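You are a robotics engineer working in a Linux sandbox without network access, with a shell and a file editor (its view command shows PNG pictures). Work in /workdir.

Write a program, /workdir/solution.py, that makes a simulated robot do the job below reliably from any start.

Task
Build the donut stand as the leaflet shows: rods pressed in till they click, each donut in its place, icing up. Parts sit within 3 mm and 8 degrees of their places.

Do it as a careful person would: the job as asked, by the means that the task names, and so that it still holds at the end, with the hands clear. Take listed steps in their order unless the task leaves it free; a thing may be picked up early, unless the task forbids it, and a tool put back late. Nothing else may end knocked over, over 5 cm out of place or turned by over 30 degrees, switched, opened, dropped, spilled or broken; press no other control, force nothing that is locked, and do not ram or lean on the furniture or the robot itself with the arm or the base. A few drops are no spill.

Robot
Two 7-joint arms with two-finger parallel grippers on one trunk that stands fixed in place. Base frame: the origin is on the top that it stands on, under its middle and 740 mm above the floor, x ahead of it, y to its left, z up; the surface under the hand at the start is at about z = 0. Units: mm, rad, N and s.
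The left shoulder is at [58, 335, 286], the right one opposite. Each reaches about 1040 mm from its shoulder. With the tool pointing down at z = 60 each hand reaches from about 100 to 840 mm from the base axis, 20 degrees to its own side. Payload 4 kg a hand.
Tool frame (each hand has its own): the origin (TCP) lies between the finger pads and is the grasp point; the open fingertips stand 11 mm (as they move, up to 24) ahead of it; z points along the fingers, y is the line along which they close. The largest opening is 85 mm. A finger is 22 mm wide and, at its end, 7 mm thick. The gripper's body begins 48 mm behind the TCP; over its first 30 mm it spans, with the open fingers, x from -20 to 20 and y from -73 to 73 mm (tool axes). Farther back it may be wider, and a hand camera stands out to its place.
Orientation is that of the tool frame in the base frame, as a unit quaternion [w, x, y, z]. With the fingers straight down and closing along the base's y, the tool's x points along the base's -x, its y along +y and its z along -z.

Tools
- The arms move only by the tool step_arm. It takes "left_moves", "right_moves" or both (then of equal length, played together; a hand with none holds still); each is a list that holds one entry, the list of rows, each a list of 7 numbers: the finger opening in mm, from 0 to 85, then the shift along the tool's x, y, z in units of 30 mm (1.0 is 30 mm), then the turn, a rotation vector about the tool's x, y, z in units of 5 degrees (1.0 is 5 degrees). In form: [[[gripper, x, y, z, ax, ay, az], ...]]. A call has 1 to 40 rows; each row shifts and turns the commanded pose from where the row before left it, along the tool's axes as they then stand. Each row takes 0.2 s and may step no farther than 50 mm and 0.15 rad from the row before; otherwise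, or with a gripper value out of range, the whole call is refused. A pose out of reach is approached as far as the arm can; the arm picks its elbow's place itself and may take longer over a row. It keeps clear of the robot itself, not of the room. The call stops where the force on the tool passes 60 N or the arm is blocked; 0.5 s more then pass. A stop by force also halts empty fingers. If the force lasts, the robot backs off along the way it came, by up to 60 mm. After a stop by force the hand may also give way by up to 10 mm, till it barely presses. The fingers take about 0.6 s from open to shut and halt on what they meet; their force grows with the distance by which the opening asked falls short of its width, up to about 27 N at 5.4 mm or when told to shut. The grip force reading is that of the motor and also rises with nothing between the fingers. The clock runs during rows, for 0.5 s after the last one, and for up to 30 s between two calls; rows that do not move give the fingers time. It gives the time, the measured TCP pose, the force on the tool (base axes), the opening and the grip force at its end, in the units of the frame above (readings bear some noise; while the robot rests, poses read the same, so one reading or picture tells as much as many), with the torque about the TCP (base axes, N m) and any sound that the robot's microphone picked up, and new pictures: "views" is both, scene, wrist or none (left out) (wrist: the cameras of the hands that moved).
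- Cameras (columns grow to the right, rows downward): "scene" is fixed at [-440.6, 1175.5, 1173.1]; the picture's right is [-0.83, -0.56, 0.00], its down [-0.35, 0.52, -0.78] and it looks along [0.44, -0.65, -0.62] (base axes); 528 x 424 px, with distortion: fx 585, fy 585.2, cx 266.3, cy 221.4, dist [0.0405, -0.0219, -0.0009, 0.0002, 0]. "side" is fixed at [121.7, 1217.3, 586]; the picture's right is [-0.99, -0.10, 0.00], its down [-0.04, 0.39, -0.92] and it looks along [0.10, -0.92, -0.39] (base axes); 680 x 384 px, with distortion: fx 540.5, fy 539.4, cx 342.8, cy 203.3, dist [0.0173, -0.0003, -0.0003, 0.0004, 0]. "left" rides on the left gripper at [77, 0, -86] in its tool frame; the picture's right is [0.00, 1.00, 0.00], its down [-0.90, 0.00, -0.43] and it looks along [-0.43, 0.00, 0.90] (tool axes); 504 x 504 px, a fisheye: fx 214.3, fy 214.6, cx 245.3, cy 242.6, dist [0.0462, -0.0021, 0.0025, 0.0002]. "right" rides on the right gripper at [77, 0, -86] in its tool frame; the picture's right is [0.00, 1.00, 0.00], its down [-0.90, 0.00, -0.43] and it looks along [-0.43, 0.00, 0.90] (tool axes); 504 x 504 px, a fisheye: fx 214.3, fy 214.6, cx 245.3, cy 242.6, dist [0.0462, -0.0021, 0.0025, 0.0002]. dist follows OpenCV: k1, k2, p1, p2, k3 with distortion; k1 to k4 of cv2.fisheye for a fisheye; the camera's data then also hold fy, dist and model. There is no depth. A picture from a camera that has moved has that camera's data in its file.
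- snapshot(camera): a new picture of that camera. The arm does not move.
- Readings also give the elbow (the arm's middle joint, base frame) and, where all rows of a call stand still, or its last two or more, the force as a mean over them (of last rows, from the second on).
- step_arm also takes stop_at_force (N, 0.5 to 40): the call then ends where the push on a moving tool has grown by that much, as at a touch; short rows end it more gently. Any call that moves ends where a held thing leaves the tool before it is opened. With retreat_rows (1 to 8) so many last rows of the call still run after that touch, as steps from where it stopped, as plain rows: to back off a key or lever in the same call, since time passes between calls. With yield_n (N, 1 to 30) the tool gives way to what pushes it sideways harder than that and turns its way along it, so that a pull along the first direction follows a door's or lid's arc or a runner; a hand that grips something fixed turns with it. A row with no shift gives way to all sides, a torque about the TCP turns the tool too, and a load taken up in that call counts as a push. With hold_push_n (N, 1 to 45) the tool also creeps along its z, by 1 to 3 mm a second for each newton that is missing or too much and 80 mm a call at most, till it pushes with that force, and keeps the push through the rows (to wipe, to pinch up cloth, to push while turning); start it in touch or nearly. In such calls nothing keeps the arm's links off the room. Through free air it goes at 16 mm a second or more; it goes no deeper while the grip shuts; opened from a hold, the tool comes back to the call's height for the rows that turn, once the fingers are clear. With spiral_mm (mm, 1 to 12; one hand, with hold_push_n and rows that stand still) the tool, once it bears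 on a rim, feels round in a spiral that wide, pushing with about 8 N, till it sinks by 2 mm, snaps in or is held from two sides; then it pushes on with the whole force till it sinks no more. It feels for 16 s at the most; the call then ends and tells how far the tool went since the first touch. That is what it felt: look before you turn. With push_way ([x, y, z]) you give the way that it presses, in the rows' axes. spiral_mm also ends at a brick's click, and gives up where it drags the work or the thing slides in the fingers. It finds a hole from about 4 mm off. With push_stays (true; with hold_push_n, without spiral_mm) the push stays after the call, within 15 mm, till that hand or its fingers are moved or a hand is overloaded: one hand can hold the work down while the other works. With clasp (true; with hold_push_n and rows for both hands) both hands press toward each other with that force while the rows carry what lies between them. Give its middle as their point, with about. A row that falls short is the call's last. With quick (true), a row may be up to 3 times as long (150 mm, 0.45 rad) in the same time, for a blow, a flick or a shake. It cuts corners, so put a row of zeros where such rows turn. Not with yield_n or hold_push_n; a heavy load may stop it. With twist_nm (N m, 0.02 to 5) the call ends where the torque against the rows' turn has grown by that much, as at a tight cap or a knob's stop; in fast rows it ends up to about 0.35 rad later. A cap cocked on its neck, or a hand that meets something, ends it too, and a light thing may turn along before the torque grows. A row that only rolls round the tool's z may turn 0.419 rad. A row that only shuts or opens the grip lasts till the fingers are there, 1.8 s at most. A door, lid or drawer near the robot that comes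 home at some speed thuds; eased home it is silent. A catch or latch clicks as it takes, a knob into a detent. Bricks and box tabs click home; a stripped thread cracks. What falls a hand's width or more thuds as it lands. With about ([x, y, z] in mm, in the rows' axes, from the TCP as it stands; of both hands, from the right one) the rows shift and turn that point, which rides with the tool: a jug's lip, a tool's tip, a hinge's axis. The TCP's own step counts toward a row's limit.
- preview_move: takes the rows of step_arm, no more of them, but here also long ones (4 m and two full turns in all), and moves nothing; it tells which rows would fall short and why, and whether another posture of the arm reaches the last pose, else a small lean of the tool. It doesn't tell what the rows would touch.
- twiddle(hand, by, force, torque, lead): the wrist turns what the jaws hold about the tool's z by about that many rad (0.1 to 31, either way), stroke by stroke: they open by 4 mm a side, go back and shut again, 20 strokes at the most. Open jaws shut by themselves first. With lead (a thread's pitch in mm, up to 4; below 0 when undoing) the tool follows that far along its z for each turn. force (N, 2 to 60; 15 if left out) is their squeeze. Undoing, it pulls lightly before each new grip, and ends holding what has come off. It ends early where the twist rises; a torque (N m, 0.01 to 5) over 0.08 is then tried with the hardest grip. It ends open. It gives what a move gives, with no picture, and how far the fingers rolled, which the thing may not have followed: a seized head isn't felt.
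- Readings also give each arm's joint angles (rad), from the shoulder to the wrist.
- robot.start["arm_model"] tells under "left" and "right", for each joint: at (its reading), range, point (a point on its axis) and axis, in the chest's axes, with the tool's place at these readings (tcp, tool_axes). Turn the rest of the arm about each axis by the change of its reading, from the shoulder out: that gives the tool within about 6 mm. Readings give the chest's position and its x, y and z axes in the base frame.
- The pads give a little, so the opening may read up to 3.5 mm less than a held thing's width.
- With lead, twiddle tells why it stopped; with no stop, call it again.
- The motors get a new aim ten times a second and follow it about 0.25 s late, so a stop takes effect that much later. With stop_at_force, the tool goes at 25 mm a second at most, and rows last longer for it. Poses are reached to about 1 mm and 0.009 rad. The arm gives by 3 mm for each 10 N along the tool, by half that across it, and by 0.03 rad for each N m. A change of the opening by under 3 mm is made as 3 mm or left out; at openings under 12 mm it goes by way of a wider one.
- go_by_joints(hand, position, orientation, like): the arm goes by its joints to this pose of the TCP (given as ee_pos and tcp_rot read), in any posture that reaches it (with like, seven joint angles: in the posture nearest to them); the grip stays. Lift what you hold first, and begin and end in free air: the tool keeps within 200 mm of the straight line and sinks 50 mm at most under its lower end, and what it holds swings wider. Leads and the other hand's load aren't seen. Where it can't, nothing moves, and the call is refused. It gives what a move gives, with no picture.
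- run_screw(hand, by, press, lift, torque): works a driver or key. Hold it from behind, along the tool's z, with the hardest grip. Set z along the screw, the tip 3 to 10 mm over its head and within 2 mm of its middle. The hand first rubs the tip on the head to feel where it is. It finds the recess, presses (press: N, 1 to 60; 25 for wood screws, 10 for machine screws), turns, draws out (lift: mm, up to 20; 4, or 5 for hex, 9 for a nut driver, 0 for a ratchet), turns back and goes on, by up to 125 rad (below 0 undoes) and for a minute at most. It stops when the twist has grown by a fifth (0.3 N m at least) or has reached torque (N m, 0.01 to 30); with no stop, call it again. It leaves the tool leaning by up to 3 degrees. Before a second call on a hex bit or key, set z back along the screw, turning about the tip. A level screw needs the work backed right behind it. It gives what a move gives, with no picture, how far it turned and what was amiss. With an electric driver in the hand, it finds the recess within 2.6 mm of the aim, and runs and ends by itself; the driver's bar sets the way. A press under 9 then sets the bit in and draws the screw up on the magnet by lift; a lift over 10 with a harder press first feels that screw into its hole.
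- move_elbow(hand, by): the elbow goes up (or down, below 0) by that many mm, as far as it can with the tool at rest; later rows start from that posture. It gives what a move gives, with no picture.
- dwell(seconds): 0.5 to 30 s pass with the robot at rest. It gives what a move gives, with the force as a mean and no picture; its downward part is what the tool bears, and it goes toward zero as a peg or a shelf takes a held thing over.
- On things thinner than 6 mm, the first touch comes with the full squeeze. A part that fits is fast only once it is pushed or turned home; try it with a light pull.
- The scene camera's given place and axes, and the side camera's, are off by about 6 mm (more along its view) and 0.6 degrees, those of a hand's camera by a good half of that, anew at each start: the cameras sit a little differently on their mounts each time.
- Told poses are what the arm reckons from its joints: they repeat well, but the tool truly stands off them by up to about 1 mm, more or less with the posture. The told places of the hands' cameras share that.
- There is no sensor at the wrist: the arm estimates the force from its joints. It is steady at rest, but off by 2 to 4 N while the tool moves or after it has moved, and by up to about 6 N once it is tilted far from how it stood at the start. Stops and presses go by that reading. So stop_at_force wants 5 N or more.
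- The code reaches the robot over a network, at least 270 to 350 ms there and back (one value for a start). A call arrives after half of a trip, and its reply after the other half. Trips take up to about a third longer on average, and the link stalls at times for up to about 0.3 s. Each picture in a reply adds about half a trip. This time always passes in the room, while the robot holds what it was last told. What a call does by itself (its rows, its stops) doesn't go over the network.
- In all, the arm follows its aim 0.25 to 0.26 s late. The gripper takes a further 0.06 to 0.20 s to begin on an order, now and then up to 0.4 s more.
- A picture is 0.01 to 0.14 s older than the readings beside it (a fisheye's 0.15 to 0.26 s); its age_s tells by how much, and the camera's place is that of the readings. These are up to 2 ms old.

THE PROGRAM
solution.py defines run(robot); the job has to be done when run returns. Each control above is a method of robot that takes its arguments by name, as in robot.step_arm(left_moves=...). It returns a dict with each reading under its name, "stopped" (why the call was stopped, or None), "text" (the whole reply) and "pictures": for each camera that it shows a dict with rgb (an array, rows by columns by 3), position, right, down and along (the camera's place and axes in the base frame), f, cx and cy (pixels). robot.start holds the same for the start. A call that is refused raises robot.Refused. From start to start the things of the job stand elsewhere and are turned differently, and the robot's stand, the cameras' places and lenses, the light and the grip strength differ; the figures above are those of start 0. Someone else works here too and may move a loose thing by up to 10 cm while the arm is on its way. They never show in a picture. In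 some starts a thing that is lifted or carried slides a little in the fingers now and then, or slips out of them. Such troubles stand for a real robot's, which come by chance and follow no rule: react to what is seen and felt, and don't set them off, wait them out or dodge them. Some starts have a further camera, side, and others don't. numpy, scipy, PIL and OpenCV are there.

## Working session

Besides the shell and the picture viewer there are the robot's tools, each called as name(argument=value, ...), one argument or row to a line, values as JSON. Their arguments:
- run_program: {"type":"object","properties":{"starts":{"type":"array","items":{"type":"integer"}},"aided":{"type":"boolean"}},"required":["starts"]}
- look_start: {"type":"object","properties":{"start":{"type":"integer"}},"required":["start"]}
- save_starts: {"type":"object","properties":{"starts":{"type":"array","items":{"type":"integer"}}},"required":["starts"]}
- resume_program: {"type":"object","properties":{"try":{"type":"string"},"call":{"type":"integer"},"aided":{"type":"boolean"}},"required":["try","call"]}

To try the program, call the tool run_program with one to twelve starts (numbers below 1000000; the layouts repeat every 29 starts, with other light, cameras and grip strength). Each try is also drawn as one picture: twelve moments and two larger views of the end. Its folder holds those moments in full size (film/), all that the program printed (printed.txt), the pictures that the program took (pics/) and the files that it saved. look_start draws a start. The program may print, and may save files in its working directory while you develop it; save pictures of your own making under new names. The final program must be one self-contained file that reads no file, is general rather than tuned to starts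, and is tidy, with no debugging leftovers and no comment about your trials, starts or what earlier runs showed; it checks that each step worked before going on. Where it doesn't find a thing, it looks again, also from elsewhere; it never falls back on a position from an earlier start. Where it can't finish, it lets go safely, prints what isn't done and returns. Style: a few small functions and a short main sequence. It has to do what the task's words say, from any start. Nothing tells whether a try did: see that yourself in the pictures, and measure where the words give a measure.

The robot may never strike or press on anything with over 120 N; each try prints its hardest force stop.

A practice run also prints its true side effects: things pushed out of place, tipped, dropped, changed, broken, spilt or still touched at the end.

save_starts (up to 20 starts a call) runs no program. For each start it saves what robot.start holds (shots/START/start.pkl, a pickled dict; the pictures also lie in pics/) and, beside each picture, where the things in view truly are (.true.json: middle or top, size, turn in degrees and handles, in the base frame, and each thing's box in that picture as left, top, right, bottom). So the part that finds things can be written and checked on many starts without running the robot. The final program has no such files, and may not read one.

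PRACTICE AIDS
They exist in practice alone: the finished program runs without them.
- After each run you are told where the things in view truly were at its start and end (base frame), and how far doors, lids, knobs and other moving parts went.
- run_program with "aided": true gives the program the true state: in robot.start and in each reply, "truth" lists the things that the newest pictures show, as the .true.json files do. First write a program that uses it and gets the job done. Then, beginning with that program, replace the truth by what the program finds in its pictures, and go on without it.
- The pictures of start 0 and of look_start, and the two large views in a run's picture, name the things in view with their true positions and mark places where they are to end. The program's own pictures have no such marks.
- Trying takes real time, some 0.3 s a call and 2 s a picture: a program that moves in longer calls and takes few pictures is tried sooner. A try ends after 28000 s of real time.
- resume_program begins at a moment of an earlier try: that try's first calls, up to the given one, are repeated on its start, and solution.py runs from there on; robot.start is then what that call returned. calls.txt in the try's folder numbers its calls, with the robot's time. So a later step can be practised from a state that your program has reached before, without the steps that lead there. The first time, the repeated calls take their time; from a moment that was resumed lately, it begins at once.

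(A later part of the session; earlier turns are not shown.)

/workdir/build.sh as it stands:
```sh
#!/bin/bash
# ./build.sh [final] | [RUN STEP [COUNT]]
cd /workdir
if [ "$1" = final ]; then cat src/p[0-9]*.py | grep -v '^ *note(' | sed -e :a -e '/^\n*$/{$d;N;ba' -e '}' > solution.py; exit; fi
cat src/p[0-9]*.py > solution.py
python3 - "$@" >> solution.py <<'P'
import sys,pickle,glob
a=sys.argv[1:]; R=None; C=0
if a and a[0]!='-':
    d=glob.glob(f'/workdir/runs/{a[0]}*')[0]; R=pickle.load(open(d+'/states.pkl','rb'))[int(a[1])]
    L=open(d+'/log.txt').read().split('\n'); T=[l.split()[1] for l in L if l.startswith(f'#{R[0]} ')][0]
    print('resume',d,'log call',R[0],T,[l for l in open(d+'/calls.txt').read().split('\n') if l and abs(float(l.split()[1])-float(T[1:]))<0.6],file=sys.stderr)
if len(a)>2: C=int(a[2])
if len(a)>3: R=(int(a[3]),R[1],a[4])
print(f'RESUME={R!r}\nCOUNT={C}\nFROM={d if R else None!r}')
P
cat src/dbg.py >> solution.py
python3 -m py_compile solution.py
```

```bash
cd /workdir && for s in 181; do n=$(grep -n "STEP 18" runs/068_start$s/log.txt | head -1 | cut -d: -f1); sed -n "$n,\$p" runs/068_start$s/log.txt | grep -v " \. \| base \| rack \|picture\|stock\|felt\|near\|REFUSED" | cut -c1-130 | head -60; done; cp -r src src_v18; ./build.sh final; python3 lint.py; wc -l solution.py; cat ev56.py
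```

```text
#911 t1775 STEP 18 sign slot
#911 t1775 take sign left -20 6 180 0.46
#923 t1793 grip 5.90 35.20 [-0.46 0.08 0.50]
#929 t1802 FORCED [232.90 -195.60 328.40]
#929 t1802 TROUBLE forced drop
#951 t1857 stray sign 0.22 [183.84 -341.13 44.39] [0.01 0.41 -0.91] 78.83
#951 t1857 take sign right 35 0 270 0.89
#959 t1892 drag [-1.01 -44.99 0.00] [-2.60 0.70 0.80] [0.23 -45.54 -8.57]
#973 t1917 stray sign 0.26 [176.85 -381.41 29.13] [0.33 0.10 -0.94] -110.90
#973 t1917 take sign right -35 0 180 0.86
#981 t1958 drag [-34.96 -28.33 0.00] [-0.60 1.70 -1.40] [-34.99 -28.23 -9.47]
#995 t1990 stray sign 0.51 [150.49 -375.05 5.83] [0.90 -0.42 0.09] 65.45
#995 t1990 take sign right 35 0 270 1.03
#1003 t2024 drag [-2.03 -44.95 0.00] [-3.60 2.30 3.60] [-2.18 -45.60 -7.30]
#1017 t2048 stray sign 0.55 [149.23 -404.39 4.55] [0.92 -0.39 -0.00] 66.78
#1017 t2048 take sign right 35 0 180 2.46
#1026 t2081 drag [41.79 16.70 0.00] [-5.00 -2.40 3.80] [43.13 16.84 -1.92]
#1040 t2106 stray sign 0.50 [185.66 -388.79 7.58] [0.92 -0.39 -0.01] 67.10
#1040 t2106 take sign right 20 0 0 1.31
#1048 t2140 drag [-45.00 0.29 0.00] [-0.50 0.50 5.20] [-44.02 0.10 -7.03]
#1062 t2166 stray sign 0.56 [163.42 -388.55 5.71] [0.92 -0.38 0.01] -112.49
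#1062 t2166 TROUBLE it does not come free
#1083 t2226 stray sign 0.56 [163.77 -388.03 5.68] [0.93 -0.37 -0.01] -111.54
#1083 t2226 take sign right 35 0 180 2.77
#1091 t2258 drag [44.99 0.78 0.00] [-5.30 0.60 2.60] [46.20 0.35 -7.85]
#1105 t2282 stray sign 0.43 [189.05 -389.36 7.10] [0.93 -0.37 -0.00] -111.55
#1105 t2282 take sign right 20 0 0 1.42
#1113 t2316 drag [-44.99 -0.77 0.00] [0.90 0.40 3.00] [-44.00 -1.26 -7.61]
#1127 t2341 stray sign 0.57 [165.29 -388.85 5.09] [0.94 -0.35 -0.00] 69.63
#1127 t2341 take sign right 35 0 180 2.96
#1135 t2374 drag [44.97 1.68 0.00] [-5.20 -0.30 2.80] [45.55 1.58 -7.55]
#1149 t2397 stray sign 0.44 [191.39 -388.54 6.14] [0.94 -0.33 -0.03] -109.43
#1149 t2397 take sign right 20 0 0 1.02
#1157 t2430 drag [-44.92 -2.62 0.00] [0.70 -0.30 2.90] [-44.32 -2.79 -7.01]
#1171 t2455 stray sign 0.58 [168.02 -388.72 6.47] [0.94 -0.33 0.00] 70.46
#1171 t2455 take sign right 35 0 180 2.95
#1179 t2489 drag [44.94 2.31 0.00] [-4.70 0.40 0.30] [46.55 2.72 -7.73]
#1193 t2512 stray sign 0.45 [194.38 -392.90 4.53] [0.95 -0.30 -0.10] -107.99
#1193 t2512 TROUBLE it does not come free
#1214 t2569 stray sign 0.49 [193.97 -392.85 6.53] [0.96 -0.27 0.05] -105.40
#1214 t2569 take sign right 20 0 0 1.01
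#1222 t2603 drag [-44.69 -5.27 0.00] [-3.10 0.00 0.60] [-40.19 -4.61 -7.71]
#1236 t2626 stray sign 0.51 [172.66 -394.89 5.00] [0.96 -0.28 -0.07] 73.49
#1236 t2626 take sign right 20 0 0 1.18
#1244 t2661 drag [-44.74 -4.79 0.00] [1.50 0.20 13.90] [-45.01 -3.50 -6.51]
#1246 t2664 stray sign 0 [141.09 -397.41 20.00] [0.00 0.00 1.00] 0.00
#1246 t2664 take sign right -20 6 180 0.52
#1258 t2692 grip 0.00 29.80 [-0.06 -0.00 0.10]
#1259 t2694 TROUBLE the fingers missed it
#1281 t2752 stray sign 0.54 [158.45 -396.87 4.22] [0.96 -0.28 0.05] -105.94
#1281 t2752 take sign right 20 0 0 1.51
#1289 t2788 TROUBLE the right hand did not get to [ 162. -396.   30.] (out of reach)
#1291 t2792 GAVE UP sign
#1291 t2792 take rose right 0 3 180 0.46
#1297 t2811 pinch 1.20 29.00 [0.60 -0.30 2.20]
#1300 t2816 take horseshoe right 0 3 180 0.46
#1306 t2830 pinch 1.20 29.90 [3.90 0.70 1.50]
#1309 t2836 take trophy right 0 3 180 0.46
#1315 t2846 pinch 1.20 29.60 [1.40 0.70 1.00]
BIG resting_place 25
unused top []
undefined set()
1883 lines
1882 solution.py
import numpy as np
D={
127:"b 237 -30 12 34;d 307 37 30 -105;s 229 -15 126 -26;v 227 -17 100 -42;c 149 -69 100 68;H 150 -71 153 34;d 228 -17 29 -130;c 308 37 74 -84;s 228 -17 74 -115;v 149 -70 74 -70;s 151 -70 48 67;T 228 -17 178 34;d 150 -70 30 -146;v 307 37 48 0;c 229 -16 48 27;R 307 37 126 34",
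128:"b 173 94 12 -86;d 197 0 30 -96;s 189 95 126 -72;v 189 95 100 40;c 183 190 100 -22;H 182 189 153 -86;d 190 94 29 -170;c 198 0 74 -150;s 189 94 74 -125;v 182 190 74 4;s 183 190 48 -51;T 189 95 178 -86;d 182 189 30 -152;v 197 -1 48 -83;c 190 94 48 -114;R 196 0 126 -86",
129:"b 278 -55 12 -33;d 206 9 30 -16;s 287 -43 126 97;v 288 -43 100 62;c 207 8 100 113;H 206 9 153 -32;d 287 -43 29 -136;c 367 -93 74 176;s 287 -42 74 -112;v 206 7 74 -164;s 207 8 48 117;T 286 -42 178 -32;d 367 -94 30 -157;v 367 -95 48 -133;c 287 -43 48 -102;R 367 -94 126 -33",
130:"b 238 34 12 83;d 223 36 29 -153;s 221 36 126 -109;v 223 37 100 -159;c 210 -58 100 167;H 211 -58 153 83;d 211 -59 30 -33;c 220 35 48 -44;s 209 -58 48 -97;v 211 -58 74 34;s 223 35 74 -43;T 223 36 178 82;d 235 130 30 -134;v 234 131 48 -135;c 234 131 74 -28;R 234 131 126 82",
131:"b 354 -359 12 -88;d 367 -263 30 -72;s 370 -356 126 176;v 367 -263 74 -150;c 367 -263 100 57;H 366 -263 153 -88;d 373 -453 30 167;c 373 -455 74 -52;s 370 -359 74 154;v 370 -359 100 42;s 368 -264 48 28;T 370 -358 178 -88;d 370 -359 29 168;v 374 -454 48 -64;c 372 -358 48 124;R 373 -453 126 -88",
132:"b 247 30 12 165;d 334 -10 30 170;s 244 14 126 -17;v 243 15 100 -151;c 336 -12 100 29;H 335 -10 153 165;d 242 15 29 80;c 153 40 74 -137;s 242 15 74 11;v 335 -11 74 -85;s 333 -10 48 42;T 243 15 178 165;d 150 39 30 -83;v 153 41 48 -110;c 243 15 48 -1;R 151 40 126 165",
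133:"b 277 8 12 33;d 268 22 29 9;s 268 21 126 94;v 266 21 100 -4;c 190 -29 100 114;H 189 -31 153 33;d 347 74 30 -119;c 347 74 74 169;s 268 22 74 -149;v 189 -30 74 53;s 189 -29 48 103;T 268 21 178 34;d 189 -30 30 -12;v 349 75 48 -7;c 269 23 48 -2;R 348 74 126 38",
134:"b 201 26 12 -86;d 218 28 29 -14;s 217 27 126 -72;v 218 26 100 -26;c 210 122 100 -20;H 210 122 153 -86;d 224 -68 30 -57;c 224 -68 74 167;s 216 27 74 -143;v 210 121 74 -61;s 210 122 48 49;T 217 27 178 -86;d 210 121 30 -151;v 224 -69 48 -144;c 217 29 48 -136;R 224 -68 126 -86",
135:"b 221 -9 12 53;d 150 -74 30 -159;s 207 1 126 -118;v 208 0 100 69;c 152 -75 100 17;H 151 -75 153 53;d 208 1 29 98;c 266 76 74 -155;s 207 1 74 -127;v 149 -74 74 39;s 151 -72 48 86;T 208 0 178 53;d 266 76 30 -139;v 265 76 48 -107;c 207 1 48 1;R 266 77 126 52",
136:"b 324 -117 12 -81;d 325 -20 30 -28;s 340 -114 126 -109;v 338 -115 100 35;c 325 -19 100 123;H 324 -20 153 -81;d 340 -114 29 -31;c 338 -115 48 -167;s 323 -21 48 0;v 355 -208 48 -51;s 339 -115 74 92;T 339 -114 178 -81;d 355 -208 30 -169;v 326 -20 74 60;c 356 -210 74 -52;R 355 -208 126 -81"}
want={0:'dsvcH',1:'dcsvsT',2:'dvcR'}
def ev(D):
  allo=[]
  for k,s in D.items():
    P=[(t.split()[0],*map(float,t.split()[1:])) for t in s.split(';')]
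    b=P[0]; P=P[1:]
    loc=np.array([[-95,16],[0,16],[95,16]])
    def bushes(x):
        a=np.radians(x[2]); R=np.array([[np.cos(a),-np.sin(a)],[np.sin(a),np.cos(a)]]); return loc@R.T+x[:2]
    B=bushes(np.array([b[1],b[2],b[4]]))
    idx=[np.linalg.norm(B-p[1:3],axis=1).argmin() for p in P]
    from scipy.optimize import least_squares
    x0=np.array([b[1],b[2],b[4]])
    x=least_squares(lambda x:np.concatenate([x-x0]+[(bushes(x)[i]-p[1:3])*(0.8 if p[0] in 'HTR' else 0.3) for i,p in zip(idx,P) if p[0] in 'HTRd']),x0).x
    B=bushes(x)
    order=[''.join(p[0] for p in sorted([p for i,p in zip(idx,P) if i==j],key=lambda p:p[3])) for j in range(3)]
    off=[(round(float(np.linalg.norm(B[i]-p[1:3])),1),p[0],p[3]) for i,p in zip(idx,P)]
    allo+=[o for o in off if o[1] in 'svc']
    print(k,order==list(want.values()),'worst',sorted(off)[::-1][:3],'finial yaw',[p[4]-b[4] for p in P if p[0] in 'HTR'])
  o=np.array([a[0] for a in allo]); print(np.histogram(o,np.arange(0,3.6,0.5)))
if __name__=='__main__': ev(D)
```

```bash
cd /workdir && cp solution.py solution_069.py && grep -n "note(\|pickle\|open(\|truth" solution.py; awk 'length>120' solution.py | wc -l
```

```text
0
```

run_program(
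  starts=[186,187,188,189,190,191,192,193,194,195],
)

```text
start 186: the program ran to its end; ended at 1579 s after 826 calls; force stops 0; side effects: none; picture: runs/069_start186/film.png
truly, at the start (base frame, mm): marble base middle [173.0, 93.0, 12.0], turned -86.0 degrees; oak disc middle [319.0, -179.0, 26.0], turned -110.0 degrees; strawberry ring donut middle [316.0, 472.0, 18.0], turned -127.0 degrees; vanilla ring donut middle [395.0, 474.0, 18.0], turned -80.0 degrees; chocolate ring donut middle [237.0, 470.0, 18.0], turned -33.0 degrees; horseshoe finial middle [252.0, -159.0, 52.0], turned -110.0 degrees; oak disc middle [293.0, -249.0, 26.0], turned -110.0 degrees; chocolate ring donut middle [239.0, 391.0, 18.0], turned 155.0 degrees; strawberry ring donut middle [318.0, 393.0, 18.0], turned -158.0 degrees; vanilla ring donut middle [397.0, 395.0, 18.0], turned -111.0 degrees; strawberry ring donut middle [320.0, 314.0, 18.0], turned -64.0 degrees; trophy finial middle [227.0, -225.0, 51.0], turned -110.0 degrees; oak disc middle [267.0, -319.0, 26.0], turned -110.0 degrees; vanilla ring donut middle [399.0, 316.0, 18.0], turned 124.0 degrees; chocolate ring donut middle [241.0, 312.0, 18.0], turned 171.0 degrees; rose finial middle [203.0, -291.0, 51.0], turned -110.0 degrees
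truly, at the end (base frame, mm): marble base middle [173.0, 93.0, 12.0], turned -86.0 degrees; oak disc middle [197.0, 0.0, 30.0], turned -76.0 degrees; strawberry ring donut middle [188.0, 94.0, 126.0], turned -53.0 degrees; vanilla ring donut middle [189.0, 92.0, 100.0], turned 33.0 degrees; chocolate ring donut middle [182.0, 189.0, 100.0], turned -21.0 degrees; horseshoe finial middle [182.0, 189.0, 153.0], turned -86.0 degrees; oak disc middle [190.0, 95.0, 29.0], turned -169.0 degrees; chocolate ring donut middle [198.0, 1.0, 74.0], turned -150.0 degrees; strawberry ring donut middle [189.0, 95.0, 74.0], turned -125.0 degrees; vanilla ring donut middle [183.0, 190.0, 74.0], turned 5.0 degrees; strawberry ring donut middle [181.0, 190.0, 48.0], turned -31.0 degrees; trophy finial middle [189.0, 95.0, 178.0], turned -86.0 degrees; oak disc middle [182.0, 190.0, 30.0], turned -149.0 degrees; vanilla ring donut middle [196.0, 1.0, 48.0], turned -83.0 degrees; chocolate ring donut middle [189.0, 95.0, 48.0], turned -114.0 degrees; rose finial middle [196.0, 0.0, 126.0], turned -86.0 degrees
The donut stand is built.

start 187: the program ran to its end; ended at 1575 s after 817 calls; force stops 0; side effects: none; picture: runs/069_start187/film.png
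truly, at the start (base frame, mm): marble base middle [278.0, -55.0, 12.0], turned -33.0 degrees; oak disc middle [285.0, -263.0, 26.0], turned -83.0 degrees; strawberry ring donut middle [311.0, 320.0, 18.0], turned -129.0 degrees; vanilla ring donut middle [390.0, 319.0, 18.0], turned -82.0 degrees; chocolate ring donut middle [232.0, 320.0, 18.0], turned -35.0 degrees; horseshoe finial middle [216.0, -276.0, 52.0], turned -83.0 degrees; oak disc middle [293.0, -337.0, 26.0], turned -83.0 degrees; chocolate ring donut middle [232.0, 241.0, 18.0], turned 153.0 degrees; strawberry ring donut middle [311.0, 241.0, 18.0], turned -160.0 degrees; vanilla ring donut middle [390.0, 240.0, 18.0], turned -113.0 degrees; strawberry ring donut middle [310.0, 162.0, 18.0], turned -66.0 degrees; trophy finial middle [224.0, -345.0, 51.0], turned -83.0 degrees; oak disc middle [302.0, -412.0, 26.0], turned -83.0 degrees; vanilla ring donut middle [389.0, 161.0, 18.0], turned 122.0 degrees; chocolate ring donut middle [231.0, 162.0, 18.0], turned 169.0 degrees; rose finial middle [232.0, -415.0, 51.0], turned -83.0 degrees
truly, at the end (base frame, mm): marble base middle [278.0, -55.0, 12.0], turned -33.0 degrees; oak disc middle [206.0, 10.0, 30.0], turned -16.0 degrees; strawberry ring donut middle [287.0, -42.0, 126.0], turned 96.0 degrees; vanilla ring donut middle [288.0, -42.0, 100.0], turned 43.0 degrees; chocolate ring donut middle [205.0, 8.0, 100.0], turned -28.0 degrees; horseshoe finial middle [206.0, 9.0, 153.0], turned -33.0 degrees; oak disc middle [287.0, -42.0, 29.0], turned -158.0 degrees; chocolate ring donut middle [367.0, -92.0, 74.0], turned -80.0 degrees; strawberry ring donut middle [287.0, -41.0, 74.0], turned -54.0 degrees; vanilla ring donut middle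 [206.0, 9.0, 74.0], turned -145.0 degrees; strawberry ring donut middle [207.0, 10.0, 48.0], turned 120.0 degrees; trophy finial middle [286.0, -42.0, 178.0], turned -33.0 degrees; oak disc middle [367.0, -94.0, 30.0], turned -156.0 degrees; vanilla ring donut middle [367.0, -91.0, 48.0], turned -70.0 degrees; chocolate ring donut middle [288.0, -40.0, 48.0], turned -82.0 degrees; rose finial middle [366.0, -94.0, 126.0], turned -32.0 degrees
The chocolate (middle): it is not where it should be.
The donut stand is built.

start 188: the program ran to its end; ended at 1480 s after 782 calls; force stops 0; side effects: none; picture: runs/069_start188/film.png
truly, at the start (base frame, mm): marble base middle [238.0, 34.0, 12.0], turned 83.0 degrees; oak disc middle [317.0, -201.0, 26.0], turned -95.0 degrees; strawberry ring donut middle [311.0, 422.0, 18.0], turned -130.0 degrees; vanilla ring donut middle [390.0, 421.0, 18.0], turned -83.0 degrees; chocolate ring donut middle [232.0, 423.0, 18.0], turned -36.0 degrees; horseshoe finial middle [247.0, -200.0, 52.0], turned -95.0 degrees; oak disc middle [311.0, -276.0, 26.0], turned -95.0 degrees; chocolate ring donut middle [232.0, 344.0, 18.0], turned 152.0 degrees; strawberry ring donut middle [311.0, 343.0, 18.0], turned -161.0 degrees; vanilla ring donut middle [390.0, 342.0, 18.0], turned -114.0 degrees; strawberry ring donut middle [310.0, 264.0, 18.0], turned -67.0 degrees; trophy finial middle [241.0, -269.0, 51.0], turned -95.0 degrees; oak disc middle [304.0, -351.0, 26.0], turned -95.0 degrees; vanilla ring donut middle [389.0, 263.0, 18.0], turned 121.0 degrees; chocolate ring donut middle [231.0, 265.0, 18.0], turned 168.0 degrees; rose finial middle [234.0, -339.0, 51.0], turned -95.0 degrees
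truly, at the end (base frame, mm): marble base middle [238.0, 34.0, 12.0], turned 83.0 degrees; oak disc middle [211.0, -57.0, 30.0], turned -154.0 degrees; strawberry ring donut middle [223.0, 36.0, 126.0], turned -108.0 degrees; vanilla ring donut middle [222.0, 37.0, 100.0], turned -159.0 degrees; chocolate ring donut middle [210.0, -58.0, 100.0], turned -34.0 degrees; horseshoe finial middle [211.0, -58.0, 153.0], turned 83.0 degrees; oak disc middle [235.0, 130.0, 30.0], turned -73.0 degrees; chocolate ring donut middle [234.0, 132.0, 74.0], turned 17.0 degrees; strawberry ring donut middle [222.0, 37.0, 74.0], turned -117.0 degrees; vanilla ring donut middle [210.0, -59.0, 74.0], turned 27.0 degrees; strawberry ring donut middle [211.0, -58.0, 48.0], turned -5.0 degrees; trophy finial middle [223.0, 36.0, 178.0], turned 83.0 degrees; oak disc middle [223.0, 37.0, 29.0], turned -16.0 degrees; vanilla ring donut middle [235.0, 130.0, 48.0], turned -117.0 degrees; chocolate ring donut middle [223.0, 37.0, 48.0], turned 10.0 degrees; rose finial middle [235.0, 131.0, 126.0], turned 83.0 degrees
The donut stand is built.

start 189: the program ran to its end; ended at 1513 s after 828 calls; force stops 0; side effects: none; picture: runs/069_start189/film.png
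truly, at the start (base frame, mm): marble base middle [354.0, -359.0, 12.0], turned -88.0 degrees; oak disc middle [278.0, -616.0, 26.0], turned -104.0 degrees; strawberry ring donut middle [299.0, 23.0, 18.0], turned -128.0 degrees; vanilla ring donut middle [378.0, 25.0, 18.0], turned -81.0 degrees; chocolate ring donut middle [221.0, 21.0, 18.0], turned -34.0 degrees; horseshoe finial middle [209.0, -603.0, 52.0], turned -104.0 degrees; oak disc middle [259.0, -689.0, 26.0], turned -104.0 degrees; chocolate ring donut middle [222.0, -57.0, 18.0], turned 154.0 degrees; strawberry ring donut middle [301.0, -56.0, 18.0], turned -159.0 degrees; vanilla ring donut middle [380.0, -54.0, 18.0], turned -112.0 degrees; strawberry ring donut middle [303.0, -135.0, 18.0], turned -65.0 degrees; trophy finial middle [192.0, -671.0, 51.0], turned -104.0 degrees; oak disc middle [241.0, -761.0, 26.0], turned -104.0 degrees; vanilla ring donut middle [382.0, -133.0, 18.0], turned 123.0 degrees; chocolate ring donut middle [224.0, -136.0, 18.0], turned 170.0 degrees; rose finial middle [174.0, -739.0, 51.0], turned -104.0 degrees
truly, at the end (base frame, mm): marble base middle [354.0, -359.0, 12.0], turned -88.0 degrees; oak disc middle [366.0, -263.0, 30.0], turned -72.0 degrees; strawberry ring donut middle [365.0, -264.0, 48.0], turned -176.0 degrees; vanilla ring donut middle [372.0, -454.0, 48.0], turned -68.0 degrees; chocolate ring donut middle [370.0, -359.0, 48.0], turned -145.0 degrees; horseshoe finial middle [366.0, -263.0, 153.0], turned -88.0 degrees; oak disc middle [373.0, -453.0, 30.0], turned 165.0 degrees; chocolate ring donut middle [367.0, -263.0, 100.0], turned -124.0 degrees; strawberry ring donut middle [370.0, -358.0, 126.0], turned -108.0 degrees; vanilla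 ring donut middle [370.0, -357.0, 100.0], turned 124.0 degrees; strawberry ring donut middle [370.0, -360.0, 74.0], turned -74.0 degrees; trophy finial middle [370.0, -358.0, 178.0], turned -88.0 degrees; oak disc middle [370.0, -358.0, 29.0], turned -92.0 degrees; vanilla ring donut middle [366.0, -262.0, 74.0], turned 116.0 degrees; chocolate ring donut middle [373.0, -454.0, 74.0], turned -16.0 degrees; rose finial middle [373.0, -453.0, 126.0], turned -88.0 degrees
The chocolate (left): it slipped out of the fingers.
The donut stand is built.

start 190: the program ran to its end; ended at 1661 s after 861 calls; force stops 0; side effects: none; picture: runs/069_start190/film.png
truly, at the start (base frame, mm): marble base middle [247.0, 30.0, 12.0], turned 165.0 degrees; oak disc middle [297.0, -200.0, 26.0], turned -76.0 degrees; strawberry ring donut middle [282.0, 387.0, 18.0], turned -124.0 degrees; vanilla ring donut middle [361.0, 394.0, 18.0], turned -77.0 degrees; chocolate ring donut middle [203.0, 380.0, 18.0], turned -30.0 degrees; horseshoe finial middle [230.0, -222.0, 52.0], turned -76.0 degrees; oak disc middle [315.0, -273.0, 26.0], turned -76.0 degrees; chocolate ring donut middle [210.0, 302.0, 18.0], turned 158.0 degrees; strawberry ring donut middle [289.0, 308.0, 18.0], turned -155.0 degrees; vanilla ring donut middle [367.0, 315.0, 18.0], turned -108.0 degrees; strawberry ring donut middle [295.0, 230.0, 18.0], turned -61.0 degrees; trophy finial middle [247.0, -289.0, 51.0], turned -76.0 degrees; oak disc middle [333.0, -345.0, 26.0], turned -76.0 degrees; vanilla ring donut middle [374.0, 236.0, 18.0], turned 127.0 degrees; chocolate ring donut middle [217.0, 223.0, 18.0], turned 174.0 degrees; rose finial middle [264.0, -358.0, 51.0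], turned -76.0 degrees
truly, at the end (base frame, mm): marble base middle [247.0, 30.0, 12.0], turned 165.0 degrees; oak disc middle [335.0, -10.0, 30.0], turned 170.0 degrees; strawberry ring donut middle [243.0, 13.0, 126.0], turned -18.0 degrees; vanilla ring donut middle [243.0, 12.0, 100.0], turned -11.0 degrees; chocolate ring donut middle [336.0, -12.0, 100.0], turned 28.0 degrees; horseshoe finial middle [335.0, -10.0, 153.0], turned 165.0 degrees; oak disc middle [243.0, 15.0, 29.0], turned -31.0 degrees; chocolate ring donut middle [151.0, 39.0, 74.0], turned -137.0 degrees; strawberry ring donut middle [243.0, 14.0, 74.0], turned 11.0 degrees; vanilla ring donut middle [333.0, -9.0, 74.0], turned -107.0 degrees; strawberry ring donut middle [335.0, -10.0, 48.0], turned 62.0 degrees; trophy finial middle [243.0, 15.0, 178.0], turned 165.0 degrees; oak disc middle [151.0, 40.0, 30.0], turned -88.0 degrees; vanilla ring donut middle [152.0, 38.0, 48.0], turned -110.0 degrees; chocolate ring donut middle [243.0, 15.0, 48.0], turned -2.0 degrees; rose finial middle [151.0, 39.0, 126.0], turned 165.0 degrees
The donut stand is built.

start 191: the program ran to its end; ended at 1459 s after 785 calls; force stops 0; side effects: none; picture: runs/069_start191/film.png
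truly, at the start (base frame, mm): marble base middle [277.0, 8.0, 12.0], turned 33.0 degrees; oak disc middle [343.0, -274.0, 26.0], turned -109.0 degrees; strawberry ring donut middle [299.0, 370.0, 18.0], turned -132.0 degrees; vanilla ring donut middle [378.0, 366.0, 18.0], turned -85.0 degrees; chocolate ring donut middle [220.0, 373.0, 18.0], turned -38.0 degrees; horseshoe finial middle [275.0, -256.0, 52.0], turned -109.0 degrees; oak disc middle [318.0, -345.0, 26.0], turned -109.0 degrees; chocolate ring donut middle [216.0, 295.0, 18.0], turned 150.0 degrees; strawberry ring donut middle [295.0, 291.0, 18.0], turned -163.0 degrees; vanilla ring donut middle [374.0, 287.0, 18.0], turned -116.0 degrees; strawberry ring donut middle [292.0, 212.0, 18.0], turned -69.0 degrees; trophy finial middle [252.0, -322.0, 51.0], turned -109.0 degrees; oak disc middle [294.0, -416.0, 26.0], turned -109.0 degrees; vanilla ring donut middle [371.0, 208.0, 18.0], turned 119.0 degrees; chocolate ring donut middle [213.0, 216.0, 18.0], turned 166.0 degrees; rose finial middle [229.0, -388.0, 51.0], turned -109.0 degrees
truly, at the end (base frame, mm): marble base middle [277.0, 8.0, 12.0], turned 33.0 degrees; oak disc middle [268.0, 22.0, 29.0], turned 7.0 degrees; strawberry ring donut middle [268.0, 22.0, 126.0], turned -119.0 degrees; vanilla ring donut middle [267.0, 22.0, 100.0], turned -72.0 degrees; chocolate ring donut middle [191.0, -29.0, 100.0], turned 114.0 degrees; horseshoe finial middle [189.0, -31.0, 153.0], turned 33.0 degrees; oak disc middle [347.0, 73.0, 30.0], turned -117.0 degrees; chocolate ring donut middle [347.0, 74.0, 74.0], turned -175.0 degrees; strawberry ring donut middle [267.0, 23.0, 74.0], turned -149.0 degrees; vanilla ring donut middle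 [189.0, -30.0, 74.0], turned 57.0 degrees; strawberry ring donut middle [189.0, -31.0, 48.0], turned -37.0 degrees; trophy finial middle [268.0, 21.0, 178.0], turned 34.0 degrees; oak disc middle [189.0, -30.0, 30.0], turned -12.0 degrees; vanilla ring donut middle [349.0, 73.0, 48.0], turned -7.0 degrees; chocolate ring donut middle [268.0, 21.0, 48.0], turned -162.0 degrees; rose finial middle [348.0, 74.0, 126.0], turned 33.0 degrees
The donut stand is built.

start 192: the program ran to its end; ended at 1470 s after 781 calls; force stops 0; side effects: none; picture: runs/069_start192/film.png
truly, at the start (base frame, mm): marble base middle [201.0, 26.0, 12.0], turned -86.0 degrees; oak disc middle [358.0, -200.0, 26.0], turned -91.0 degrees; strawberry ring donut middle [301.0, 415.0, 18.0], turned -127.0 degrees; vanilla ring donut middle [380.0, 417.0, 18.0], turned -80.0 degrees; chocolate ring donut middle [222.0, 412.0, 18.0], turned -33.0 degrees; horseshoe finial middle [287.0, -204.0, 52.0], turned -91.0 degrees; oak disc middle [356.0, -275.0, 26.0], turned -91.0 degrees; chocolate ring donut middle [224.0, 333.0, 18.0], turned 155.0 degrees; strawberry ring donut middle [303.0, 336.0, 18.0], turned -158.0 degrees; vanilla ring donut middle [382.0, 338.0, 18.0], turned -111.0 degrees; strawberry ring donut middle [306.0, 257.0, 18.0], turned -64.0 degrees; trophy finial middle [286.0, -274.0, 51.0], turned -91.0 degrees; oak disc middle [355.0, -350.0, 26.0], turned -91.0 degrees; vanilla ring donut middle [385.0, 259.0, 18.0], turned 124.0 degrees; chocolate ring donut middle [227.0, 254.0, 18.0], turned 171.0 degrees; rose finial middle [285.0, -344.0, 51.0], turned -91.0 degrees
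truly, at the end (base frame, mm): marble base middle [201.0, 26.0, 12.0], turned -86.0 degrees; oak disc middle [211.0, 121.0, 30.0], turned -149.0 degrees; strawberry ring donut middle [217.0, 27.0, 126.0], turned -72.0 degrees; vanilla ring donut middle [217.0, 28.0, 100.0], turned -25.0 degrees; chocolate ring donut middle [210.0, 121.0, 100.0], turned -22.0 degrees; horseshoe finial middle [210.0, 122.0, 153.0], turned -86.0 degrees; oak disc middle [218.0, 26.0, 29.0], turned -149.0 degrees; chocolate ring donut middle [217.0, 27.0, 48.0], turned -150.0 degrees; strawberry ring donut middle [210.0, 121.0, 48.0], turned -122.0 degrees; vanilla ring donut middle [224.0, -69.0, 48.0], turned 126.0 degrees; strawberry ring donut middle [218.0, 26.0, 74.0], turned -48.0 degrees; trophy finial middle [217.0, 27.0, 178.0], turned -86.0 degrees; oak disc middle [225.0, -68.0, 30.0], turned -137.0 degrees; vanilla ring donut middle [209.0, 122.0, 74.0], turned -99.0 degrees; chocolate ring donut middle [225.0, -69.0, 74.0], turned -176.0 degrees; rose finial middle [224.0, -68.0, 126.0], turned -86.0 degrees
The donut stand is built.

start 193: the program ran to its end; ended at 1573 s after 805 calls; force stops 0; side effects: none; picture: runs/069_start193/film.png
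truly, at the start (base frame, mm): marble base middle [221.0, -9.0, 12.0], turned 53.0 degrees; oak disc middle [358.0, -239.0, 26.0], turned -92.0 degrees; strawberry ring donut middle [320.0, 364.0, 18.0], turned -129.0 degrees; vanilla ring donut middle [399.0, 364.0, 18.0], turned -82.0 degrees; chocolate ring donut middle [241.0, 364.0, 18.0], turned -35.0 degrees; horseshoe finial middle [288.0, -242.0, 52.0], turned -92.0 degrees; oak disc middle [356.0, -314.0, 26.0], turned -92.0 degrees; chocolate ring donut middle [241.0, 285.0, 18.0], turned 153.0 degrees; strawberry ring donut middle [320.0, 285.0, 18.0], turned -160.0 degrees; vanilla ring donut middle [399.0, 285.0, 18.0], turned -113.0 degrees; strawberry ring donut middle [320.0, 206.0, 18.0], turned -66.0 degrees; trophy finial middle [286.0, -312.0, 51.0], turned -92.0 degrees; oak disc middle [354.0, -389.0, 26.0], turned -92.0 degrees; vanilla ring donut middle [399.0, 206.0, 18.0], turned 122.0 degrees; chocolate ring donut middle [241.0, 206.0, 18.0], turned 169.0 degrees; rose finial middle [284.0, -382.0, 51.0], turned -92.0 degrees
truly, at the end (base frame, mm): marble base middle [221.0, -9.0, 12.0], turned 53.0 degrees; oak disc middle [151.0, -75.0, 30.0], turned -150.0 degrees; strawberry ring donut middle [207.0, 2.0, 126.0], turned -117.0 degrees; vanilla ring donut middle [209.0, 2.0, 100.0], turned -151.0 degrees; chocolate ring donut middle [152.0, -74.0, 100.0], turned -82.0 degrees; horseshoe finial middle [151.0, -75.0, 153.0], turned 53.0 degrees; oak disc middle [208.0, 1.0, 29.0], turned -43.0 degrees; chocolate ring donut middle [208.0, 2.0, 48.0], turned 5.0 degrees; strawberry ring donut middle [151.0, -74.0, 48.0], turned -106.0 degrees; vanilla ring donut middle [150.0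, -73.0, 74.0], turned 21.0 degrees; strawberry ring donut middle [208.0, 2.0, 74.0], turned -32.0 degrees; trophy finial middle [209.0, 1.0, 178.0], turned 53.0 degrees; oak disc middle [265.0, 77.0, 30.0], turned -152.0 degrees; vanilla ring donut middle [267.0, 77.0, 48.0], turned -66.0 degrees; chocolate ring donut middle [266.0, 76.0, 74.0], turned -114.0 degrees; rose finial middle [266.0, 77.0, 126.0], turned 52.0 degrees
The chocolate (left): it is not where it should be.
The donut stand is built.

start 194: the program ran to its end; ended at 1500 s after 794 calls; force stops 0; side effects: none; picture: runs/069_start194/film.png
truly, at the start (base frame, mm): marble base middle [324.0, -117.0, 12.0], turned -81.0 degrees; oak disc middle [342.0, -360.0, 26.0], turned -88.0 degrees; strawberry ring donut middle [308.0, 271.0, 18.0], turned -128.0 degrees; vanilla ring donut middle [387.0, 272.0, 18.0], turned -81.0 degrees; chocolate ring donut middle [229.0, 271.0, 18.0], turned -34.0 degrees; horseshoe finial middle [272.0, -367.0, 52.0], turned -88.0 degrees; oak disc middle [345.0, -435.0, 26.0], turned -88.0 degrees; chocolate ring donut middle [230.0, 192.0, 18.0], turned 154.0 degrees; strawberry ring donut middle [309.0, 192.0, 18.0], turned -159.0 degrees; vanilla ring donut middle [388.0, 193.0, 18.0], turned -112.0 degrees; strawberry ring donut middle [310.0, 113.0, 18.0], turned -65.0 degrees; trophy finial middle [275.0, -437.0, 51.0], turned -88.0 degrees; oak disc middle [347.0, -510.0, 26.0], turned -88.0 degrees; vanilla ring donut middle [389.0, 114.0, 18.0], turned 123.0 degrees; chocolate ring donut middle [231.0, 113.0, 18.0], turned 170.0 degrees; rose finial middle [277.0, -507.0, 51.0], turned -88.0 degrees
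truly, at the end (base frame, mm): marble base middle [324.0, -117.0, 12.0], turned -81.0 degrees; oak disc middle [325.0, -20.0, 30.0], turned -25.0 degrees; strawberry ring donut middle [340.0, -114.0, 126.0], turned -105.0 degrees; vanilla ring donut middle [339.0, -114.0, 100.0], turned 55.0 degrees; chocolate ring donut middle [324.0, -18.0, 100.0], turned 124.0 degrees; horseshoe finial middle [324.0, -20.0, 153.0], turned -81.0 degrees; oak disc middle [340.0, -114.0, 29.0], turned -50.0 degrees; chocolate ring donut middle [356.0, -208.0, 74.0], turned 173.0 degrees; strawberry ring donut middle [341.0, -114.0, 74.0], turned -139.0 degrees; vanilla ring donut middle [325.0, -20.0, 74.0], turned -151.0 degrees; strawberry ring donut middle [324.0, -20.0, 48.0], turned 68.0 degrees; trophy finial middle [339.0, -114.0, 178.0], turned -81.0 degrees; oak disc middle [355.0, -208.0, 30.0], turned 175.0 degrees; vanilla ring donut middle [355.0, -208.0, 48.0], turned -142.0 degrees; chocolate ring donut middle [339.0, -112.0, 48.0], turned -29.0 degrees; rose finial middle [355.0, -208.0, 126.0], turned -81.0 degrees
The donut stand is built.

start 195: the program ran to its end; ended at 1497 s after 789 calls; force stops 0; side effects: none; picture: runs/069_start195/film.png
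truly, at the start (base frame, mm): marble base middle [290.0, 42.0, 12.0], turned -89.0 degrees; oak disc middle [327.0, -200.0, 26.0], turned -109.0 degrees; strawberry ring donut middle [292.0, 424.0, 18.0], turned -131.0 degrees; vanilla ring donut middle [371.0, 421.0, 18.0], turned -84.0 degrees; chocolate ring donut middle [213.0, 428.0, 18.0], turned -37.0 degrees; horseshoe finial middle [259.0, -182.0, 52.0], turned -109.0 degrees; oak disc middle [303.0, -271.0, 26.0], turned -109.0 degrees; chocolate ring donut middle [210.0, 349.0, 18.0], turned 151.0 degrees; strawberry ring donut middle [289.0, 346.0, 18.0], turned -162.0 degrees; vanilla ring donut middle [368.0, 342.0, 18.0], turned -115.0 degrees; strawberry ring donut middle [286.0, 267.0, 18.0], turned -68.0 degrees; trophy finial middle [237.0, -249.0, 51.0], turned -109.0 degrees; oak disc middle [279.0, -342.0, 26.0], turned -109.0 degrees; vanilla ring donut middle [365.0, 263.0, 18.0], turned 120.0 degrees; chocolate ring donut middle [207.0, 270.0, 18.0], turned 167.0 degrees; rose finial middle [214.0, -315.0, 51.0], turned -109.0 degrees
truly, at the end (base frame, mm): marble base middle [273.0, 41.0, 12.0], turned -82.0 degrees; oak disc middle [301.0, -52.0, 30.0], turned -110.0 degrees; strawberry ring donut middle [288.0, 43.0, 126.0], turned 106.0 degrees; vanilla ring donut middle [288.0, 43.0, 100.0], turned 175.0 degrees; chocolate ring donut middle [277.0, 136.0, 100.0], turned 1.0 degrees; horseshoe finial middle [276.0, 137.0, 153.0], turned -83.0 degrees; oak disc middle [289.0, 43.0, 29.0], turned 13.0 degrees; chocolate ring donut middle [302.0, -52.0, 74.0], turned 54.0 degrees; strawberry ring donut middle [287.0, 43.0, 74.0], turned -164.0 degrees; vanilla ring donut middle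 [276.0, 138.0, 74.0], turned 121.0 degrees; strawberry ring donut middle [276.0, 138.0, 48.0], turned -75.0 degrees; trophy finial middle [288.0, 43.0, 178.0], turned -83.0 degrees; oak disc middle [276.0, 137.0, 30.0], turned 32.0 degrees; vanilla ring donut middle [301.0, -52.0, 48.0], turned 177.0 degrees; chocolate ring donut middle [288.0, 43.0, 48.0], turned -173.0 degrees; rose finial middle [301.0, -51.0, 126.0], turned -83.0 degrees
The donut stand is built.
```

```bash
cd /workdir && ls runs/069_start195/pics | head -8; ls runs/069_start195/pics | wc -l; cat runs/069_start195/pics/$(ls runs/069_start195/pics | grep json | sed -n 8p); echo; head -5 runs/069_start195/calls.txt | cut -c1-250; for r in 048_start108 064_start166 057_start137; do echo == $r; grep -v " \. \|picture\|REFUSED" runs/$r/log.txt | grep "STEP [0-3] \| base \|TROUBLE\|FORCED\|calibrated" | head -22 | cut -c1-140; done; ls -d runs/*start{21,50,79,108,137,166}
```

```text
000_left.json
000_left.png
000_right.json
000_right.png
000_scene.json
000_scene.png
000_side.json
000_side.png
224
{"position": [264.3, 39.7, 336.2], "right": [0.0026, 1.0, -0.0031], "down": [0.9037, -0.001, 0.4281], "along": [0.4281, -0.004, -0.9037], "f": 214.3, "cx": 245.3, "cy": 242.6, "fy": 214.6, "dist": [0.0462, -0.0021, 0.0025, 0.0002], "model": "fisheye", "age_s": 0.229}
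1 0.9 s step_arm
2 2.0 s step_arm
3 11.3 s go_by_joints
4 17.1 s go_by_joints
5 17.6 s snapshot
== 048_start108
#37 t110 calibrated left 6 [-0.13 -2.45 4.48 -0.00 0.17 0.19] [290.11 41.38 271.02]
#65 t196 calibrated right 6 [-1.73 1.92 -2.06 0.11 -0.28 -0.09] [289.43 43.00 271.35]
#65 t196 STEP 0 medium rod left
#87 t236 base [-0.45 0.32 -0.02] 0.98
#101 t262 base [-0.46 0.20 -0.04] 0.91
#101 t262 STEP 1 long rod middle
#121 t294 base [0.07 0.11 -0.04] 0.96
#138 t322 base [-0.10 0.08 0.01] 0.93
#138 t322 STEP 2 short rod right
#158 t359 base [0.36 0.17 0.05] 0.96
#229 t468 TROUBLE it does not go in
#253 t527 base [-30.93 -2.90 0.06] 0.98
#282 t589 base [0.58 -0.76 -0.06] 0.94
#298 t617 base [-0.25 0.29 0.08] 0.96
#298 t617 STEP 3 disc left
#319 t649 base [-1.49 -0.13 0.01] 0.97
#357 t720 base [0.42 0.98 0.05] 0.98
#391 t788 base [0.99 -0.57 -0.05] 0.99
#427 t858 base [-1.33 -0.60 0.00] 0.95
#463 t919 base [0.76 -0.26 -0.02] 0.98
#499 t980 base [0.20 -0.08 0.03] 0.99
#535 t1036 base [-0.75 0.42 -0.01] 0.95
== 064_start166
#37 t109 calibrated left 6 [-4.10 0.78 -0.60 0.04 0.07 0.28] [290.71 43.00 270.97]
#65 t193 calibrated right 6 [-1.42 2.18 -0.97 -0.15 0.17 0.16] [289.85 42.61 270.96]
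#65 t193 STEP 0 medium rod left
#83 t229 FORCED [341.20 -135.20 308.30]
#83 t229 TROUBLE forced drop
#91 t254 base [-0.92 1.18 0.11] 0.98
#117 t310 TROUBLE the fingers missed it
#126 t334 base [0.55 0.58 0.02] 1.00
#201 t508 base [-0.44 0.68 -0.04] 0.92
#214 t531 base [-16.72 4.10 -7.32] 0.95
#216 t534 STEP 1 long rod middle
#232 t570 TROUBLE something heavy hangs on it
#241 t596 base [0.54 0.61 0.02] 0.99
#296 t693 FORCED [303.20 -186.50 333.30]
#296 t693 TROUBLE forced drop
#304 t720 base [1.24 0.15 -0.01] 0.99
#357 t846 base [0.38 -0.36 -0.06] 0.96
#391 t893 base [-0.06 0.53 -0.02] 0.96
#393 t896 TROUBLE it did not click
#446 t1015 base [-0.31 -0.28 0.01] 0.97
#462 t1042 base [-0.00 0.84 -0.07] 0.95
#464 t1045 STEP 2 short rod right
== 057_start137
#37 t105 calibrated left 6 [0.81 2.79 -1.53 0.13 0.02 0.14] [290.61 43.36 271.33]
#65 t189 calibrated right 6 [2.52 4.97 -3.85 -0.18 -0.12 0.37] [289.18 42.48 271.13]
#65 t189 STEP 0 medium rod left
#87 t221 base [-0.69 0.17 0.07] 0.99
#100 t244 base [-0.18 -0.49 -0.10] 0.81
#102 t248 STEP 1 long rod middle
#122 t284 base [0.33 -0.07 -0.13] 0.97
#137 t308 base [-0.10 0.38 0.00] 0.90
#139 t311 STEP 2 short rod right
#159 t350 base [0.56 -0.21 0.13] 0.96
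#174 t374 base [-0.68 -0.45 0.04] 0.91
#176 t377 STEP 3 disc left
#197 t417 base [-0.43 1.18 -0.19] 0.92
#206 t435 base [0.16 -0.01 0.15] 0.94
#235 t489 base [-0.19 -1.72 0.15] 0.96
#244 t510 base [0.15 -0.06 0.00] 0.96
#268 t541 base [0.76 -0.10 -0.02] 1.00
#277 t558 base [-0.46 -0.30 0.10] 0.92
#304 t603 base [-0.55 1.80 -0.02] 0.93
#314 t621 base [0.00 -0.18 0.05] 0.89
#341 t675 base [1.05 -0.55 -0.01] 0.78
#351 t695 base [-0.02 -0.09 -0.02] 0.91
runs/038_start21
runs/048_start108
runs/057_start137
runs/064_start166ls: cannot access 'runs/*start50': No such file or directory
ls: cannot access 'runs/*start79': No such file or directory
```

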